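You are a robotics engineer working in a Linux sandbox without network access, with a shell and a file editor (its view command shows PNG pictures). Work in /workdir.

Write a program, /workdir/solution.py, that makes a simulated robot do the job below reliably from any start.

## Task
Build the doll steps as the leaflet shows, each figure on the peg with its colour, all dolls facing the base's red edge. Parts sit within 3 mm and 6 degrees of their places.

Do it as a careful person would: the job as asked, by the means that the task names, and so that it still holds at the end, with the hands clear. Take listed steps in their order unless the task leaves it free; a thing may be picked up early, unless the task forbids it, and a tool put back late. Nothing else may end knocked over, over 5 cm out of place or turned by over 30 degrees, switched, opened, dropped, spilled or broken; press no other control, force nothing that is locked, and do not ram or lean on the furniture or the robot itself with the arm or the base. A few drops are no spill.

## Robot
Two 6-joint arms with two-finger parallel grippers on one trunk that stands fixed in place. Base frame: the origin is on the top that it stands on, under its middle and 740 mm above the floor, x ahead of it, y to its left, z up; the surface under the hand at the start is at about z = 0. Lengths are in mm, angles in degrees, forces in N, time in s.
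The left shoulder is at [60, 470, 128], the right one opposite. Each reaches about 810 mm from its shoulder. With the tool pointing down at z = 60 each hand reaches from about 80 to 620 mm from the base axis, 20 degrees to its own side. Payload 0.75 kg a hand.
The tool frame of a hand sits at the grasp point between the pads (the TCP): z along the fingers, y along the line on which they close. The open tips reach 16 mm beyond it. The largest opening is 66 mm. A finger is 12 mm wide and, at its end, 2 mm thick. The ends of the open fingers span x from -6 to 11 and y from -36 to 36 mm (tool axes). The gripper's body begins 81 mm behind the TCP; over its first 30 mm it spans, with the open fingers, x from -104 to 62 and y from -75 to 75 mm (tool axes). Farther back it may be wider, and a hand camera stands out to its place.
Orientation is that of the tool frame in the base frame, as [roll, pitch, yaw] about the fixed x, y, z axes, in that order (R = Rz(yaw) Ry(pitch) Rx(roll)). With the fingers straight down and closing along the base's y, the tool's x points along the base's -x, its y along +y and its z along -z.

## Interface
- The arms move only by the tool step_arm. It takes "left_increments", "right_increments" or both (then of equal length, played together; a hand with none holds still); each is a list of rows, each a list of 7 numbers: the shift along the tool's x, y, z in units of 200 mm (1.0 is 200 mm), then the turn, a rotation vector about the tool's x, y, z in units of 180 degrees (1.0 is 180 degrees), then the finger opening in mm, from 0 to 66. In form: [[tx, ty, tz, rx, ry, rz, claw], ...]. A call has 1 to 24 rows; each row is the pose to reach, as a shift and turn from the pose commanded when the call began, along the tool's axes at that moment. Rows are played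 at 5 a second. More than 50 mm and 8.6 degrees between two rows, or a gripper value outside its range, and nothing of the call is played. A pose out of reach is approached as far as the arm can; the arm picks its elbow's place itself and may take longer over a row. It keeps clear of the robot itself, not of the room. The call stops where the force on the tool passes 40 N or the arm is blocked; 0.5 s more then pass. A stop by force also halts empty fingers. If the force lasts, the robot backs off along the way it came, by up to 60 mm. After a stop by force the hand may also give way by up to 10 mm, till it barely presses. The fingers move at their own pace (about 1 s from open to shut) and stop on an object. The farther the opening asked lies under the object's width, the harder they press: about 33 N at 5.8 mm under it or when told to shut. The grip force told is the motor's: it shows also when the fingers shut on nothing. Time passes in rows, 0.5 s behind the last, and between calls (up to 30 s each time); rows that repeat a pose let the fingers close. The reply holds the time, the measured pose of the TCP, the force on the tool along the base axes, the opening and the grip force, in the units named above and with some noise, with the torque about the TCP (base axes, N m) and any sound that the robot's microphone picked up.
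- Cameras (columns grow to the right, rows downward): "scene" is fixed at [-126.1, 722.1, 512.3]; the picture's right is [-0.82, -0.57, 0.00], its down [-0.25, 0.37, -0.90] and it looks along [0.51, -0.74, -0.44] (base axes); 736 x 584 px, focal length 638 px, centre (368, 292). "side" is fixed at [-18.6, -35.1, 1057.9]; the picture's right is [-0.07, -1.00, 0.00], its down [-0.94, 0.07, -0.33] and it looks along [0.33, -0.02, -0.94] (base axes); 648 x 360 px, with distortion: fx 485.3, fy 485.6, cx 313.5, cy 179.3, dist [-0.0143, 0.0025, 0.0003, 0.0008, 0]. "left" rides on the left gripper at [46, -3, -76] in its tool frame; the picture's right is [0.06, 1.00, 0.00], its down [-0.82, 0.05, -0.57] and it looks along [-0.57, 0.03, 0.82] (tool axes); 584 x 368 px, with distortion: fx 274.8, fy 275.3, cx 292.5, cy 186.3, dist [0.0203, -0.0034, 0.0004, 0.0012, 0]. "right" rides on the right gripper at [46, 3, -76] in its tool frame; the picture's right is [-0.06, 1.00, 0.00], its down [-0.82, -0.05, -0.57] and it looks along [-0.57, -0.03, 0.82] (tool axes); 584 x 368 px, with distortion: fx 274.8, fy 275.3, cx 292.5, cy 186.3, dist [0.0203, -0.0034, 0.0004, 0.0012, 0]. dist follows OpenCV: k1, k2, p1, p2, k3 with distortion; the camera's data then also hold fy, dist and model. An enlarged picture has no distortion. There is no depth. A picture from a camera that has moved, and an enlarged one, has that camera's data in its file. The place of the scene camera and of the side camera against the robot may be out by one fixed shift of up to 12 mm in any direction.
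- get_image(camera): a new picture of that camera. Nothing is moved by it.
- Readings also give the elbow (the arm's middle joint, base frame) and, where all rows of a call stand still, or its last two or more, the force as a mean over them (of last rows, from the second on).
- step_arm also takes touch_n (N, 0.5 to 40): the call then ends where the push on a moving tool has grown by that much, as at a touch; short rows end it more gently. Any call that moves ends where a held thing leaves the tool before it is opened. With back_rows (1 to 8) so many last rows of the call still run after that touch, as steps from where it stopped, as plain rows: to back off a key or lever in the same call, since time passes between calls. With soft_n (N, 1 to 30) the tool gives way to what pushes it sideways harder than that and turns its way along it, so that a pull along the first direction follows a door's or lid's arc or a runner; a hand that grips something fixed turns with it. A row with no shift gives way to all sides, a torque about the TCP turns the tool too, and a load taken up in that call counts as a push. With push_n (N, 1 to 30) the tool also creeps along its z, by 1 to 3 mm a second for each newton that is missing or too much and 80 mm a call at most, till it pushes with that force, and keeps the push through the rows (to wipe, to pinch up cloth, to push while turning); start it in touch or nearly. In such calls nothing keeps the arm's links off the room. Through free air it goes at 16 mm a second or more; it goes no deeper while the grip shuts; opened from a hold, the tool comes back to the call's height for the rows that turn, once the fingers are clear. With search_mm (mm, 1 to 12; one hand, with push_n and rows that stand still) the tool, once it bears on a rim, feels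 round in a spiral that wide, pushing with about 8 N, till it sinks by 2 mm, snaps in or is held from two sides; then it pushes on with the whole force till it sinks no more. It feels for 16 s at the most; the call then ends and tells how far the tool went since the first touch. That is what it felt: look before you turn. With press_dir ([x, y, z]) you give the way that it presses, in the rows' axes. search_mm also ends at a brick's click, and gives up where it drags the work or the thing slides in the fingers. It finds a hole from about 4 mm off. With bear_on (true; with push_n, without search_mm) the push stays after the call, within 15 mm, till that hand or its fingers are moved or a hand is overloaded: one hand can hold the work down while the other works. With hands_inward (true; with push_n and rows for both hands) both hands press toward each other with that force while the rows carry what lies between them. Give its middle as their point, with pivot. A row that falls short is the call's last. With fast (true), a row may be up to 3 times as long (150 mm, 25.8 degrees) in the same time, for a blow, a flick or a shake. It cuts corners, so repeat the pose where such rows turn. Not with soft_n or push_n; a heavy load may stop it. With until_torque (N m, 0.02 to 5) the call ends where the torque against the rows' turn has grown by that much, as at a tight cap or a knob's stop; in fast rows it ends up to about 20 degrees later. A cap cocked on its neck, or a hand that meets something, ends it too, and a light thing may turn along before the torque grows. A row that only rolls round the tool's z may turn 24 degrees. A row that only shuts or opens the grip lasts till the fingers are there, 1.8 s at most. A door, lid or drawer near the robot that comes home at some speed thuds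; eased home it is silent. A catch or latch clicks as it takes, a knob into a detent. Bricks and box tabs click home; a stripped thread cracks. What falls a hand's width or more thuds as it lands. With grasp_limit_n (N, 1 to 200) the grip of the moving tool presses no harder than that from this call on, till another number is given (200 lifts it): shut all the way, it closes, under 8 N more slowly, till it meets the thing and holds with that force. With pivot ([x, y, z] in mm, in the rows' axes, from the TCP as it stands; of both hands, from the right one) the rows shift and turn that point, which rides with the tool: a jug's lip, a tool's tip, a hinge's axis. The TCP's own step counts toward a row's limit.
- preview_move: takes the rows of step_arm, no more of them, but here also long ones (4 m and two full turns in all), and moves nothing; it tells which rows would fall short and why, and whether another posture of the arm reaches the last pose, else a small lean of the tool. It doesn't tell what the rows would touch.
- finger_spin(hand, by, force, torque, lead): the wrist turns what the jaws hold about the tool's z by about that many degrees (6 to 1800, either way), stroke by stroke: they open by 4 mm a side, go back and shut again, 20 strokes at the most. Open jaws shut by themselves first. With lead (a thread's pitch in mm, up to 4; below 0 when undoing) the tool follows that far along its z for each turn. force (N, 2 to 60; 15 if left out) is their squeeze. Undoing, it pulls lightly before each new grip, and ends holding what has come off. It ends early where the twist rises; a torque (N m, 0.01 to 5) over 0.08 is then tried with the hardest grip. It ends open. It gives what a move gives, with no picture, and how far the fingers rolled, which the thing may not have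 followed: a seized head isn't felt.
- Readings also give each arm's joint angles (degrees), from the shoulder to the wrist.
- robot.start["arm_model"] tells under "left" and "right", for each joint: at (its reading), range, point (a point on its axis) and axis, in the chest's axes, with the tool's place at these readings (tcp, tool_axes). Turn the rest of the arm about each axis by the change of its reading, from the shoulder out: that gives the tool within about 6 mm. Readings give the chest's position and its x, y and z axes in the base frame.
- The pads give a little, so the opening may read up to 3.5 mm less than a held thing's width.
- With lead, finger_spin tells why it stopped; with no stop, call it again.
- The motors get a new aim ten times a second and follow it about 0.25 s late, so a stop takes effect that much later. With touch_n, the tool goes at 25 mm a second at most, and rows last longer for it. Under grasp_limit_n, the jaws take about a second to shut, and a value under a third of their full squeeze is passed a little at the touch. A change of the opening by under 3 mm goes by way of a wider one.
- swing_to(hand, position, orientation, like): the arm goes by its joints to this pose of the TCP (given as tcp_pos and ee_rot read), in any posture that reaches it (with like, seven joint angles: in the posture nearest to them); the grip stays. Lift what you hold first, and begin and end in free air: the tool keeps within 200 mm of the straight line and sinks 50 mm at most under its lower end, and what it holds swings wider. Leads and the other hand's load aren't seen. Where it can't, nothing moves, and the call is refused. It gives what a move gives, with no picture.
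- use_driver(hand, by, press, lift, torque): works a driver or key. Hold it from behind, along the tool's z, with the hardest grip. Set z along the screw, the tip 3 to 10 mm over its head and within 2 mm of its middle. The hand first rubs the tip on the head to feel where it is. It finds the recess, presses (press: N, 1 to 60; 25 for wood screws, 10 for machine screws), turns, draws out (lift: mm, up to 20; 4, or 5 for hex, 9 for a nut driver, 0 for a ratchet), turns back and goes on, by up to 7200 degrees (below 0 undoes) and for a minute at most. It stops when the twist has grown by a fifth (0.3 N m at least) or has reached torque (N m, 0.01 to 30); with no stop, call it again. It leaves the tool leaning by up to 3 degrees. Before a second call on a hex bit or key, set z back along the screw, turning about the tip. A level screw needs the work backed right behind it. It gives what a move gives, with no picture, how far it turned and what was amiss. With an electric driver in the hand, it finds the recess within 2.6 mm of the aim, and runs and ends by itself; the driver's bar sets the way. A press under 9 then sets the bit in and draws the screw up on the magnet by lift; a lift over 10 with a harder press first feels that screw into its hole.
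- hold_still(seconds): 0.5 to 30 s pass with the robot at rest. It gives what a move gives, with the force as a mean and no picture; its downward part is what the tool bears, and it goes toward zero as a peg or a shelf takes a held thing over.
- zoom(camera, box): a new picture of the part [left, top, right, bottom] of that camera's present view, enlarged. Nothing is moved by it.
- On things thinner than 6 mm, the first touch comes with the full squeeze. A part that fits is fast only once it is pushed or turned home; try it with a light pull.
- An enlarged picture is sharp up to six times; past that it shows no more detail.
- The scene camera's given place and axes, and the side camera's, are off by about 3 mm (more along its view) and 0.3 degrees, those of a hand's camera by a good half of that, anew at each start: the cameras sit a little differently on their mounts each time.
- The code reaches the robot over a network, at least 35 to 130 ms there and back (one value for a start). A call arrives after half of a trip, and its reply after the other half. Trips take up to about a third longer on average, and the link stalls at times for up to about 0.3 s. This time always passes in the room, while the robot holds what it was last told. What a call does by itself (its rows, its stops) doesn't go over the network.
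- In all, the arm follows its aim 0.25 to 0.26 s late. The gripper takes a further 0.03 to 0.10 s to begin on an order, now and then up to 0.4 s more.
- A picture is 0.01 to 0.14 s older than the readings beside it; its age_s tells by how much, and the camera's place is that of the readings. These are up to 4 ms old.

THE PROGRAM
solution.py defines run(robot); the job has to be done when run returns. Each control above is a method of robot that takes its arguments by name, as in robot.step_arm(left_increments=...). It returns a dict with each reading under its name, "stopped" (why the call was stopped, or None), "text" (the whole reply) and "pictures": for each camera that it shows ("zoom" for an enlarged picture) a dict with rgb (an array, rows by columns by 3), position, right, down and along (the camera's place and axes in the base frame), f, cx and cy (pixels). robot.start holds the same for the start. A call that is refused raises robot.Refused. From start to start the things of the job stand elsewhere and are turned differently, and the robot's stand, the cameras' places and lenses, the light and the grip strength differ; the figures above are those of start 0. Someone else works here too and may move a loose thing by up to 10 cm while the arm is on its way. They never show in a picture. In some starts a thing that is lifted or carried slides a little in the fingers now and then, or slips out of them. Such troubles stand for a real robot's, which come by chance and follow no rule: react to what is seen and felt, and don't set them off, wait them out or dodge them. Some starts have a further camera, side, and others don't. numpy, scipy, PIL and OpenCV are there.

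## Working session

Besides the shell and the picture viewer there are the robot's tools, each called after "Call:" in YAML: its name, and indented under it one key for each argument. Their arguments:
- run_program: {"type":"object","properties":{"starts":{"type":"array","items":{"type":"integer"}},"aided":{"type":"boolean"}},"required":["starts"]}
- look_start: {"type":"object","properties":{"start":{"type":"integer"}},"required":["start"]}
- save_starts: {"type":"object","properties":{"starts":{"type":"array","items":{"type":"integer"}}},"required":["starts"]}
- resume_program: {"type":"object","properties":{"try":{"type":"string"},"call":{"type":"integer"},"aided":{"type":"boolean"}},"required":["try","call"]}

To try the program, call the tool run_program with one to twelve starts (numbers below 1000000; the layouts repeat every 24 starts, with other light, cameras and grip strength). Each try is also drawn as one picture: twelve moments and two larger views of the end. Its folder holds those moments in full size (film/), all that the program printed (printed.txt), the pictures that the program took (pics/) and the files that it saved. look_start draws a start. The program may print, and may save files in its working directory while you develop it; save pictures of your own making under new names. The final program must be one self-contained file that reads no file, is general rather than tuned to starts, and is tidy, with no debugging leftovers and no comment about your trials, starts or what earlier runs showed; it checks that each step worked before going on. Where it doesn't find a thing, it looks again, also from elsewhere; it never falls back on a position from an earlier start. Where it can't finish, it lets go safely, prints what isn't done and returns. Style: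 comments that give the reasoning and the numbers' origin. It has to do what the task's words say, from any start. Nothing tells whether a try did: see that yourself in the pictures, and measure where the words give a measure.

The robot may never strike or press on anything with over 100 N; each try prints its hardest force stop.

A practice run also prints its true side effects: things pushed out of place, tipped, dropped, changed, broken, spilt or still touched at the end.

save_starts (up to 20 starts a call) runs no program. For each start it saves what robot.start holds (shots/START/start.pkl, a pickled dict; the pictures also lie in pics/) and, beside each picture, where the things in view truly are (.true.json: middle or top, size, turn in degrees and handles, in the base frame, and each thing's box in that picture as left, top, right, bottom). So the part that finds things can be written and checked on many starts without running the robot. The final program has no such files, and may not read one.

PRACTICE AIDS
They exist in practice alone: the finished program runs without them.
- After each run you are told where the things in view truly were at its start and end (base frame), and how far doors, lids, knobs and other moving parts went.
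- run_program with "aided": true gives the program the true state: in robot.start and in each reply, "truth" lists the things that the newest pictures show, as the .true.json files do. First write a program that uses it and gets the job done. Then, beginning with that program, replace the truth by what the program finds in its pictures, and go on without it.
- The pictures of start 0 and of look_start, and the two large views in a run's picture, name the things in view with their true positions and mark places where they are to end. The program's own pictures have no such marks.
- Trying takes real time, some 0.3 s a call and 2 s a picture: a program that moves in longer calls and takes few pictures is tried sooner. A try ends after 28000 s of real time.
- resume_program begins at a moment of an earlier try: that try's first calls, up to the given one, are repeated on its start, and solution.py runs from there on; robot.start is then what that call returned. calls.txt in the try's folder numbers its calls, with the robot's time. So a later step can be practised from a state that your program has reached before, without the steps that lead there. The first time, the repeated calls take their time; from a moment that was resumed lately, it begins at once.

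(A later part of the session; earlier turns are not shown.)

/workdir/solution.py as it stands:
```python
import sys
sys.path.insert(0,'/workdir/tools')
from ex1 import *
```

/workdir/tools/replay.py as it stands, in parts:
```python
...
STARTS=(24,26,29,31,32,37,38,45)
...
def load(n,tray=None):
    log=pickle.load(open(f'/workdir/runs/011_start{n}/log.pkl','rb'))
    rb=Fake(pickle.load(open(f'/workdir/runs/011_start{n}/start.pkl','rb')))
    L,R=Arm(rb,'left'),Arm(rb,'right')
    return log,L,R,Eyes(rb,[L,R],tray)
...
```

```bash
cd /workdir/runs; cat 012_start38/trace.txt | cut -c1-200 | tail -8; echo; cat 012_start22/trace.txt | cut -c1-170 | sed 's/ green_tread[^ ]*//; s/ red_tread[^ ]*//; s/ yellow_tread[^ ]*//; s/ arch:[^ ]*//' | awk 'NR>8' | head -120
```

```text
  48 fit #8 r 0.89 tray:106/0.93 base:172/1.00 green_tread:68/0.84 yellow_tread:41/0.73 red_tread:55/0.91 arch:20/0.55
  48 base [323.36  -2.99  18.  ] -90.78
  48 stroke 14 13 (1, 0, 90, 25)
  53 fit #9 r 0.72 tray:48/0.35 base:108/0.88 side1:22/0.86 side2:33/0.88
  57 fit #10 r 0.65 base:118/0.93 side1:15/1.00 side2:84/0.27
  57 at grasp [-2.71  4.41 -9.94] [-0.95 -0.77 -0.48]
  61 at grasp [-3.14  4.62 -9.78] [-1.09 -0.65 -0.57]
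  69 width 0.00

  51 base [332.21   9.9   18.  ] -91.52
  51 stroke 14 13 (1, 30, 90, 25)
  56 fit #9 r 0.77 tray:77/0.56 base:94/0.91 side1:54/0.81 side2:75/0.89
  60 fit #10 r 0.56 tray:38/0.37 base:115/0.88 side1:56/0.68 side2:72/0.12
  60 at grasp [-0.53  0.78 -1.71] [-0.35  0.03 -0.26]
  65 width 10.90
  71 fit #11 r 0.51 tray:116/0.47 base:96/0.90 side1:75/0.15
  71 drag [328.     6.48  19.56] -75.29 -72.59 [-5.1 -4.3  1.4]
  79 fit #12 r 0.34 tray:48/0.27 base:94/0.83
  79 drag [324.52   2.99  19.49] -55.28 -53.66 [-3.2 -2.2  0.8]
  85 fit #13 r 0.42 tray:56/0.77 base:94/0.84
  85 drag [322.72   3.9   19.97] -36.67 -34.73 [-5.4 -5.3 -0.9]
  88 fit #14 r 0.55 tray:66/0.86 base:94/0.88
  88 drag [322.66   4.27  20.59] -31.94 -30.00 [-5.3 -5.3  0.1]
  94 face right [90, 15, 260, np.float64(0.75)]
  98 fit #15 r 0.84 tray:87/0.80 base:224/0.87
  98 base [324.4    6.67  18.  ] -31.80
 102 fit #16 r 0.76 tray:178/0.79 base:22/1.00 side1:131/0.75 side2:79/0.72
 106 fit #17 r 0.71 tray:103/0.70 base:9/1.00 side1:88/0.74 side2:35/0.80
 106 at grasp [0.14 0.12 2.17] [ 0.24 -0.17  0.34]
 109 width 8.40
 117 fit #18 r 0.81 tray:154/0.83 base:12/1.00 side1:48/0.94 side2:84/0.75
 123 face left [-45, 50, 210, np.float64(1.0)]
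 132 fit #19 rl 0.76 tray:126/0.57 base:469/0.79 side1:179/0.83 side2:28/0.89
 132 err [ 3.26 -0.92 30.03] [-1.52 -0.42 -0.07]
 136 fit #20 rl 0.81 tray:170/0.75 base:392/0.86 side1:194/0.84 side2:40/0.72
 136 err [ 0.57 -0.41 14.56] [-0.68 -0.34  0.21]
 138 settle [ 1.23  0.92 -0.09] 0.07 [-0.04  1.45  1.22  0.05 -0.15  0.2   0.25 -0.35]
 140 settle [-0.9   1.32 -0.14] -0.04 [ 0.07  1.45  0.86  0.17 -0.15  0.42  0.25 -0.35]
 143 settle [-0.6  -0.07 -1.02] 0.30 [ 0.1   1.45  0.71 -0.01 -0.15  0.6   0.25 -0.35]
 145 settle [-1.2  -1.17 -2.54] -0.73 [ 0.15  1.45  1.01  0.44 -0.15  0.68  0.25 -0.35]
 148 settle [-0.11 -0.08 -0.31] 0.52 [ 0.15  1.45  0.89  0.13 -0.15  0.77  0.25 -0.35]
 150 settle [-0.3  -0.26  0.33] -0.50 [ 0.05  1.45  0.65  0.19 -0.15  0.84  0.25 -0.35]
 152 fit #21 rl 0.81 tray:177/0.69 base:379/0.89 side1:211/0.82 side2:45/0.76
 152 err [-0.14 -0.31 13.15] [-1.17  0.39 -0.13]
 155 settle [-1.29 -0.45  0.33] -0.15 [ 0.2   1.45  0.86  0.47 -0.15  0.68  0.25 -0.35]
 157 settle [ 2.07 -0.6   0.62] 0.26 [-0.08  1.45  0.96 -0.02 -0.15  0.56  0.25 -0.35]
 159 settle [-0.26  0.39  1.32] -0.38 [-0.14  1.45  0.69  0.06 -0.15  0.57  0.25 -0.35]
 162 settle [-1.75  0.01  0.53] -0.24 [ 0.03  1.45  0.53  0.34 -0.15  0.58  0.25 -0.35]
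 165 settle [-1.08 -0.18  0.43] 0.68 [ 0.1   1.45  0.73  0.02 -0.15  0.42  0.25 -0.35]
 167 settle [-0.1  -0.19 -0.07] -0.38 [-0.01  1.45  0.73  0.03 -0.15  0.42  0.25 -0.35]
 169 fit #22 rl 0.80 tray:183/0.69 base:380/0.86 side1:205/0.81 side2:41/0.78
 169 err [ 0.   -0.28 12.99] [-1.61  0.84 -0.16]
 172 settle [-0.49  0.24  0.1 ] 0.10 [ 0.01  1.45  0.67 -0.01 -0.15  0.44  0.25 -0.35]
 174 settle [-0.69 -0.32 -0.17] -0.10 [ 0.07  1.45  0.73  0.1  -0.15  0.42  0.25 -0.35]
 176 settle [-1.46 -0.91 -1.11] -0.31 [ 0.08  1.45  0.82  0.2  -0.15  0.46  0.25 -0.35]
 178 settle [0.62 0.17 0.27] 0.45 [-0.01  1.45  0.51 -0.19 -0.15  0.59  0.25 -0.35]
 180 settle [-0.91 -0.66 -1.21] -0.26 [ 0.06  1.45  0.55  0.01 -0.15  0.68  0.25 -0.35]
 183 settle [-1.47 -1.53 -1.31] -0.56 [ 0.1   1.45  0.8   0.32 -0.15  0.64  0.25 -0.35]
 185 fit #23 rl 0.77 tray:183/0.68 base:372/0.83 side1:181/0.78 side2:42/0.74
 185 err [-0.84 -1.66 11.34] [-2.45  1.32 -0.36]
 190 down 6 [-0.06 -0.19  7.04] [-2.72  1.05  0.24] [-2.  -5.8 -1.2]
 192 fit #24 rl 0.73 tray:191/0.68 base:370/0.72 side1:152/0.84 side2:44/0.75
 192 err [ 0.54 -0.11  7.81] [-2.45  0.86 -0.2 ]
 196 down -2 [0.39 0.56 4.69] [-2.65  0.86 -0.2 ] [-3.2 -6.7  3.9]
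 199 fit #25 rl 0.73 tray:195/0.68 base:379/0.72 side1:142/0.84 side2:45/0.82
 199 err [0.81 0.84 4.24] [-1.75  0.49 -0.31]
 199 BLOCKED 
 206 fit #26 rl 0.80 tray:179/0.64 base:370/0.88 side1:201/0.82 side2:43/0.81
 206 err [-2.6  -0.75 13.52] [-0.21  0.77  0.64]
 209 settle [-0.65 -0.02  0.69] 0.08 [ 0.23  1.45  0.79  0.45 -0.15  0.57  0.25 -0.35]
 211 settle [1.68 0.28 0.85] 0.14 [ 0.02  1.45  0.89  0.15 -0.15  0.45  0.25 -0.35]
 214 settle [-1.35  0.25  0.26] 0.29 [ 0.09  1.45  0.87  0.01 -0.15  0.43  0.25 -0.35]
 216 settle [-0.82 -0.69 -0.32] -0.38 [ 0.1   1.45  0.77  0.18 -0.15  0.49  0.25 -0.35]
 218 settle [-0.1  -0.63  0.17] 0.47 [ 0.1   1.45  0.81 -0.09 -0.15  0.44  0.25 -0.35]
 220 settle [-1.48 -0.19 -0.47] -0.68 [ 0.2   1.45  0.87  0.37 -0.15  0.44  0.25 -0.35]
 223 fit #27 rl 0.80 tray:181/0.63 base:371/0.88 side1:206/0.83 side2:42/0.79
 223 err [-1.39 -1.11 12.36] [-0.56  1.34 -0.26]
 225 settle [ 1.35 -0.3  -1.02] 0.42 [-0.01  1.45  0.83 -0.13 -0.15  0.57  0.25 -0.35]
 228 settle [-1.12  0.64 -0.8 ] -0.22 [ 0.12  1.45  0.66  0.14 -0.15  0.75  0.25 -0.35]
 229 settle [ 1.18 -1.04 -0.69] -0.25 [-0.06  1.45  0.41  0.01 -0.15  0.93  0.25 -0.35]
 231 settle [-0.44 -1.09 -0.61] -0.29 [-0.13  1.45  0.62  0.06 -0.15  0.86  0.25 -0.35]
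 232 settle [-0.45 -0.79  0.29] -0.27 [-0.12  1.45  0.66  0.19 -0.15  0.79  0.25 -0.35]
 234 settle [-0.65 -0.29  0.54] 0.24 [-0.05  1.45  0.85  0.15 -0.15  0.62  0.25 -0.35]
 237 fit #28 rl 0.79 tray:186/0.65 base:380/0.87 side1:207/0.83 side2:40/0.78
 237 err [-0.45 -0.57 13.6 ] [-0.86  1.5   0.14]
 240 settle [-0.98  0.29  0.93] -0.09 [ 0.08  1.45  0.57  0.31 -0.15  0.67  0.25 -0.35]
 242 settle [-0.61 -0.72  0.26] 0.02 [ 0.13  1.45  0.28  0.32 -0.15  0.77  0.25 -0.35]
 244 settle [ 0.11 -1.6   0.51] 0.30 [ 0.1   1.45  0.32  0.11 -0.15  0.67  0.25 -0.35]
 246 settle [-0.37 -1.69 -0.79] 0.38 [ 0.04  1.45  0.62 -0.22 -0.15  0.56  0.25 -0.35]
 248 settle [-1.75 -0.84 -0.62] -0.87 [ 0.21  1.45  0.95  0.28 -0.15  0.42  0.25 -0.35]
 250 settle [ 2.06 -0.73 -0.13] 0.10 [ 0.01  1.45  1.05  0.03 -0.15  0.39  0.25 -0.35]
 252 fit #29 rl 0.77 tray:195/0.65 base:399/0.82 side1:198/0.82 side2:39/0.79
 252 err [ 2.4   0.37 13.28] [-1.54  0.79  0.14]
 254 down 6 [ 0.74  2.04 11.21] [-1.37  0.96 -0.31] [-1.3 -4.5  2.4]
 257 fit #30 rl 0.79 tray:193/0.65 base:372/0.87 side1:212/0.81 side2:43/0.79
 257 err [ 0.58  2.89 10.63] [-0.27  1.06 -0.75]
 257 BLOCKED 
 265 fit #31 rl 0.77 tray:182/0.63 base:446/0.81 side1:202/0.85 side2:38/0.76
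 265 err [-1.31 -0.01 16.33] [0.32 0.21 0.05]
 267 settle [-1.21  1.79  0.49] 0.07 [ 0.06  1.45  0.59 -0.03 -0.15  0.6   0.25 -0.35]
 270 settle [-0.9  -1.03 -2.25] -0.19 [ 0.1   1.45  0.74  0.11 -0.15  0.73  0.25 -0.35]
 271 settle [-0.94 -0.88 -2.58] -0.54 [ 0.15  1.45  1.13  0.47 -0.15  0.77  0.25 -0.35]
 272 settle [0.67 1.01 0.59] 0.59 [ 0.1   1.45  0.79  0.09 -0.15  0.91  0.25 -0.35]
 274 settle [-0.19 -0.21 -1.21] -0.52 [ 0.12  1.45  0.72  0.39 -0.15  1.06  0.25 -0.35]
 275 settle [ 0.26 -0.44  0.53] 0.58 [ 0.08  1.45  0.42 -0.02 -0.15  1.16  0.25 -0.35]
 277 fit #32 rl 0.81 tray:188/0.67 base:379/0.87 side1:209/0.86 side2:42/0.79
 277 err [ 0.02 -0.24 13.5 ] [-0.49  0.42  0.3 ]
 280 settle [-0.16 -0.63  0.66] -0.45 [ 0.05  1.45  0.46  0.17 -0.15  1.06  0.25 -0.35]
 283 settle [-0.57 -0.87  2.45] 0.34 [ 0.04  1.45  0.24 -0.09 -0.15  0.89  0.25 -0.35]
 284 settle [-0.81 -1.96  0.56] 0.06 [-0.02  1.45  0.38 -0.26 -0.15  0.72  0.25 -0.35]
 286 settle [-0.94 -1.3  -0.52] -0.99 [ 0.01  1.45  0.8   0.24 -0.15  0.53  0.25 -0.35]
 287 settle [-0.03  0.15 -0.13] 0.62 [ 0.03  1.45  0.44 -0.11 -0.15  0.73  0.25 -0.35]
 289 settle [-0.79 -0.02 -0.59] -0.46 [-0.01  1.45  0.33  0.04 -0.15  0.84  0.25 -0.35]
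 291 fit #33 rl 0.80 tray:191/0.68 base:371/0.87 side1:204/0.83 side2:42/0.74
 291 err [-0.5  -0.28 12.15] [-1.56  0.83 -0.26]
 294 settle [-1.63 -0.94 -0.97] 0.37 [ 0.11  1.45  0.3  -0.06 -0.15  0.93  0.25 -0.35]
 296 settle [-0.81 -1.55 -0.76] -0.35 [ 0.13  1.45  0.71  0.15 -0.15  0.76  0.25 -0.35]
 298 settle [ 0.73 -1.55  0.45] -0.52 [-0.    1.45  0.77  0.26 -0.15  0.66  0.25 -0.35]
 300 settle [-0.36  1.01  1.02] 0.63 [ 0.07  1.45  0.34 -0.03 -0.15  0.79  0.25 -0.35]
 303 settle [-0.01 -0.68 -0.41] -0.26 [ 0.01  1.45  0.24  0.01 -0.15  0.88  0.25 -0.35]
 306 settle [-1.6  -1.6  -0.89] -0.23 [ 0.09  1.45  0.45  0.19 -0.15  0.82  0.25 -0.35]
 309 fit #34 rl 0.79 tray:187/0.63 base:373/0.86 side1:185/0.83 side2:40/0.82
 309 err [-0.63 -2.13 12.26] [-2.54  0.82 -0.11]
 313 down 6 [ 0.15 -2.03  7.69] [-2.92  0.62  0.12] [-2.9 -6.7 -0.4]
 315 fit #35 rl 0.71 tray:191/0.66 base:377/0.71 side1:142/0.83 side2:44/0.73
 315 err [ 0.71 -2.05  6.2 ] [-3.11  0.21 -0.06]
 321 down -2 [ 0.67 -1.25  2.39] [-3.61  0.01 -0.09] [-1.1 -3.5  1.7]
 323 fit #36 rl 0.70 tray:192/0.66 base:388/0.70 side1:140/0.80 side2:45/0.78
 323 err [0.78 0.9  1.45] [-0.21 -0.1  -0.29]
```

```bash
cd /workdir/runs; ls; for d in 00[3-8]*; do echo $d $(ls $d | tr '\n' ' ') $(wc -l < $d/calls.txt); done; cat 012_start22/trace.txt | cut -c1-170 | sed 's/ green_tread[^ ]*//; s/ red_tread[^ ]*//; s/ yellow_tread[^ ]*//; s/ arch:[^ ]*//' | awk 'NR>128' | grep -v settle
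```

```text
003_start5
004_start18
005_start0
006_start14
006_start15
007_start4
007_start7
008_start7
009_start14
009_start7
010_start11
010_start16
010_start2
010_start20
010_start22
011_start24
011_start26
011_start29
011_start31
011_start32
011_start37
011_start38
011_start45
012_start22
012_start38
003_start5 pics
004_start18 calls.txt film film.png pics printed.txt solution.py 11
005_start0 calls.txt film film.png log.pkl pics printed.txt solution.py 67
006_start14 calls.txt film film.png log.pkl pics printed.txt solution.py 98
006_start15 calls.txt film film.png log.pkl pics printed.txt solution.py 98
007_start4 calls.txt film film.png log.pkl pics printed.txt solution.py 160
007_start7 calls.txt film film.png pics printed.txt solution.py 7
008_start7 calls.txt film film.png log.pkl pics printed.txt solution.py 46
 330 fit #37 rl 0.80 tray:127/0.68 base:206/0.81 side1:246/0.84 side2:19/0.74
 330 final [0.1  0.71 1.91] [ 0.07 -0.45  0.03]
 342 fit #38 r 0.81 tray:242/0.84 side2:113/0.81
 346 fit #39 r 0.88 tray:167/0.94 side2:100/0.86
 346 at grasp [-4.68  1.27 -4.47] [-0.42 -0.85  0.14]
 348 at grasp [-2.35  1.11 -4.57] [-0.16 -0.44  0.21]
 355 width 8.10
 362 fit #40 r 0.77 tray:218/0.78 side2:50/0.88
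 367 face left [-30, 50, 210, np.float64(1.0)]
 377 fit #41 rl 0.84 tray:327/0.84 base:347/0.94 side2:186/0.82
 377 err [-1.21 -1.4  38.56] [-0.39 -0.63 -0.47]
 381 fit #42 rl 0.81 tray:196/0.85 base:339/0.92 side2:210/0.77
 381 err [-0.42  2.37 25.68] [0.7  0.06 0.12]
 398 fit #43 rl 0.78 tray:175/0.90 base:171/0.96 side2:247/0.82
 398 err [ 0.18 -0.86 12.6 ] [-1.57  0.15  0.26]
 417 fit #44 rl 0.76 tray:171/0.87 base:178/0.92 side2:234/0.83
 417 err [ 0.13 -0.04 13.53] [-1.7   0.65  0.18]
 437 fit #45 rl 0.75 tray:168/0.89 base:170/0.90 side2:217/0.83
 437 err [ 0.39 -0.83 12.05] [-2.62  0.65  0.25]
 441 down 6 [ 0.36 -0.28  7.75] [-2.95  0.74 -0.22] [-2.  -2.7 -0.6]
 443 fit #46 rl 0.73 tray:170/0.91 base:152/0.82 side2:188/0.85
 443 err [ 0.77 -0.05  8.14] [-2.72  0.17 -0.48]
 443 BLOCKED 
 450 fit #47 rl 0.80 tray:163/0.89 base:165/0.98 side2:228/0.87
 450 err [ 1.33 -0.97 12.78] [-0.6   0.    0.49]
 459 fit #48 rl 0.79 tray:169/0.90 base:167/0.97 side2:245/0.84
 459 err [ 0.13  0.7  13.34] [-0.68  0.19  0.11]
 479 fit #49 rl 0.79 tray:166/0.90 base:160/0.98 side2:240/0.84
 479 err [-1.21  0.16 12.56] [-1.39  0.15 -0.01]
 497 fit #50 rl 0.78 tray:164/0.90 base:159/0.98 side2:231/0.84
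 497 err [-0.91 -0.26 12.88] [-1.84  0.25  0.26]
 502 down 6 [ 0.33 -1.62  6.38] [-2.48  0.42 -0.28] [-2.3 -2.5  2.5]
 504 fit #51 rl 0.73 tray:163/0.91 base:154/0.83 side2:173/0.86
 504 err [ 1.05 -1.17  7.  ] [-2.54 -0.42 -0.41]
 508 down -2 [ 1.56 -0.03  3.63] [-2.81 -0.43 -0.1 ] [-5.7 -7.4  6.7]
 511 fit #52 rl 0.71 tray:186/0.85 base:158/0.76 side2:185/0.88
 511 err [1.28 1.07 3.17] [-1.14 -0.51 -0.24]
 511 BLOCKED 
 518 fit #53 rl 0.79 tray:172/0.91 base:169/0.98 side2:231/0.82
 518 err [-0.98  0.34 14.64] [-0.15  0.77 -0.04]
 536 fit #54 rl 0.77 tray:169/0.89 base:165/0.97 side2:227/0.83
 536 err [ 0.95 -1.45 12.24] [-0.82  0.71  0.12]
 553 fit #55 rl 0.80 tray:167/0.90 base:246/0.96 side2:236/0.84
 553 err [-0.58  1.85 16.76] [-0.51  0.74  0.28]
 569 fit #56 rl 0.76 tray:169/0.90 base:182/0.95 side2:230/0.84
 569 err [ 0.93  1.06 13.36] [-1.85 -0.08 -0.13]
 572 down 6 [ 0.75 -0.65  7.26] [-2.64 -0.01  0.22] [-2.6 -2.3  0.2]
 575 fit #57 rl 0.70 tray:163/0.91 base:152/0.75 side2:175/0.83
 575 err [ 1.09 -0.53  7.76] [-2.38 -0.45 -0.  ]
 579 down -2 [1.05 0.07 4.4 ] [-2.82 -0.46 -0.39] [-7.9 -9.9  5.2]
 581 fit #58 rl 0.69 tray:178/0.90 base:158/0.78 side2:162/0.80
 581 err [1.26 0.98 4.15] [-1.66 -0.48 -0.32]
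 581 BLOCKED 
 589 fit #59 rl 0.86 tray:257/0.91 base:144/0.83 side2:244/0.86
 589 final [0.25 0.71 1.52] [ 0.01 -0.28 -0.03]
 603 fit #60 l 0.84 tray:114/0.68 base:160/0.58 side2:57/0.86
 606 fit #61 l 0.90 tray:66/0.71 base:77/1.00 side2:26/0.88
 606 at grasp [-2.63  4.09 -2.35] [-0.48 -0.31 -0.04]
 611 at grasp [-0.34  3.53 -3.24] [-0.62 -0.2  -0.13]
 621 width 51.50bash: 003_start5/calls.txt: No such file or directory
```

```bash
cd /workdir/runs; python3 - <<'E'
import cv2,numpy as np
a=[cv2.imread(f'012_start22/fits/{n:04d}.jpg') for n in (21,36)]
b=np.vstack([cv2.imread('012_start38/fits/0010.jpg'),cv2.imread('012_start22/fits/0012.jpg')])
cv2.imwrite('/workdir/view/a.png',np.hstack(a+[b]))
E
```

```text
(no output)
```

View /workdir/view/a.png

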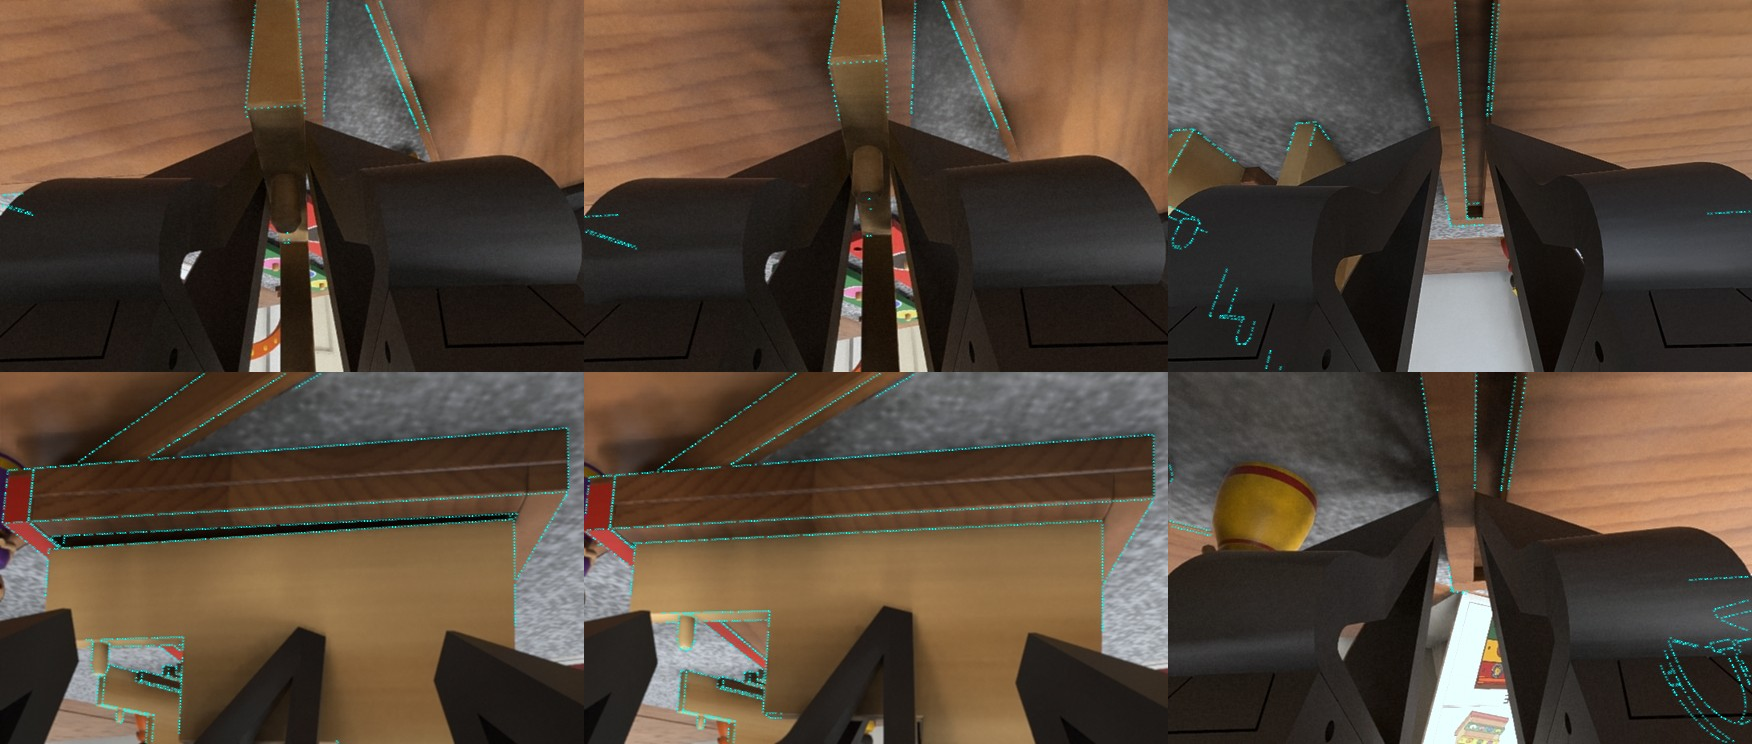

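```bash
cd /workdir/tools; python3 - <<'E'
from replay import *
for n in STARTS:
    log,L,R,E=load(n)
    for h,a in(('left',L),('right',R)):
        S=[s for s in log[:12] if s['hand']==h];prev=[a.q]+[s['q'] for s in S]
        lag=np.array([(s['q']-s['aim'])/DEG for s in S]);way=np.sign([s['aim']-p for s,p in zip(S,prev)])
        print(n,h[0],' | '.join(' '.join('%5.2f'%np.mean(lag[way[:,j]==w,j]) if np.any(way[:,j]==w) else '  -  ' for w in(-1,1)) for j in range(6)))
E
cat /workdir/runs/007_start4/solution.py | head -50
```

```text
24 l  0.09 -0.22 |  0.98  0.39 |  0.81 -0.13 |  0.26 -0.17 |  0.33 -0.02 |  0.17 -0.17
24 r  0.15  0.02 |  1.13  0.15 |  0.95 -0.13 |  0.19 -0.15 |  0.30 -0.13 |  0.27 -0.16
26 l  0.16 -0.35 |  0.80  0.38 |  0.77 -0.10 |  0.30 -0.18 |  0.20 -0.12 |  0.21 -0.49
26 r  0.11  0.01 |  0.90 -0.01 |  0.83  0.13 |  0.22 -0.21 |  0.20 -0.23 |  0.24 -0.32
29 l -0.01 -0.09 |  0.77  0.20 |  0.91  0.29 |  0.27 -0.15 |  0.17 -0.34 |  0.18 -0.20
29 r  0.12 -0.06 |  1.05  0.24 |  0.70  0.02 |  0.07 -0.13 |  0.23 -0.02 |  0.32 -0.29
31 l  0.02 -0.66 |  1.01  0.52 |  0.65 -0.28 |  0.27 -0.11 |  0.34 -0.11 | -0.12 -0.41
31 r  0.19  0.14 |  0.89  0.04 |  1.13  0.41 |  0.14 -0.29 |  0.09 -0.37 |  0.30 -0.11
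32 l -0.03 -0.41 |  0.87  0.59 |  0.46 -0.10 |  0.34 -0.15 |  0.21  0.02 | -0.16 -0.26
32 r  0.20  0.11 |  1.06  0.01 |  0.85 -0.05 |  0.18 -0.21 |  0.23 -0.06 |  0.31 -0.34
37 l  0.10 -0.21 |  0.82  0.16 |  1.05  0.04 |  0.35 -0.16 |  0.19 -0.17 |  0.25 -0.29
37 r  0.12 -0.15 |  1.08  0.24 |  0.81  0.00 |  0.24 -0.12 |  0.25 -0.31 |  0.24 -0.24
38 l  0.06 -0.41 |  0.78  0.22 |  1.05 -0.01 |  0.43 -0.22 |  0.19 -0.24 |  0.15 -0.31
38 r  0.13  0.10 |  0.95  0.10 |  0.93  0.06 |  0.24 -0.11 |  0.25 -0.34 |  0.32 -0.16
45 l  0.09 -0.11 |  0.73  0.40 |  0.67  0.00 |  0.29 -0.17 |  0.29 -0.18 |  0.18 -0.17
45 r  0.11 -0.18 |  1.07  0.14 |  0.87  0.10 |  0.17 -0.07 |  0.08 -0.09 |  0.16 -0.32
import sys
sys.path.insert(0,'/workdir/tools')
from xp import *
def run(robot):
    print(os.getcwd())
    L,R=Arm(robot,'left'),Arm(robot,'right');L.sync();R.sync()
    log=[]
    def save(): pickle.dump(log,open('log.pkl','wb'))
    n=len(robot.start['pictures'])
    x=robot.start['left_tcp_pos'][0]
    if abs(x-330.8)<3:   # gripper silhouettes
        go(R,down([330,-130,150],-90))
        # left camera looks level toward -y
        go(L,down([330,190,240],-90,50))
        for yaw,g in((-90,66),(-90,30),(-90,0),(0,66),(0,30),(90,30),(-45,30),(45,30)):
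            go(R,down([330,-130,150],yaw),g);R.play([R.aim]*3)
            log.append(shot(L,(146,60,438,244)));log.append(shot(L));log.append(shot(R))
        go(R,down([330,-130,150],0),66);go(R,down([330,-130,150],0),66)
        save()
    else:                # joint steps
        go(L,down([250,400,280],0))
        rng=np.random.default_rng(0)
        def rec(tag): log.append((tag,R.aim.copy(),R.q.copy(),R.force.copy()))
        go(R,down([330,-60,170],50,25));rec('go')
        for j in (4,3,0,1,2):
            for d in [.15]*8+[-.15]*12+[.15]*4:
                a=R.aim.copy();a[j]+=d*DEG;R.play([a]);rec(j)
        for k in range(3):
            go(R,down([330,-60,200],50,25));rec('up')
            for z in range(190,140,-5):
                line(R,down([330,-60,z],50,25));rec(z)
            R.take(robot.hold_still(seconds=2));rec('hold')
        save()
```

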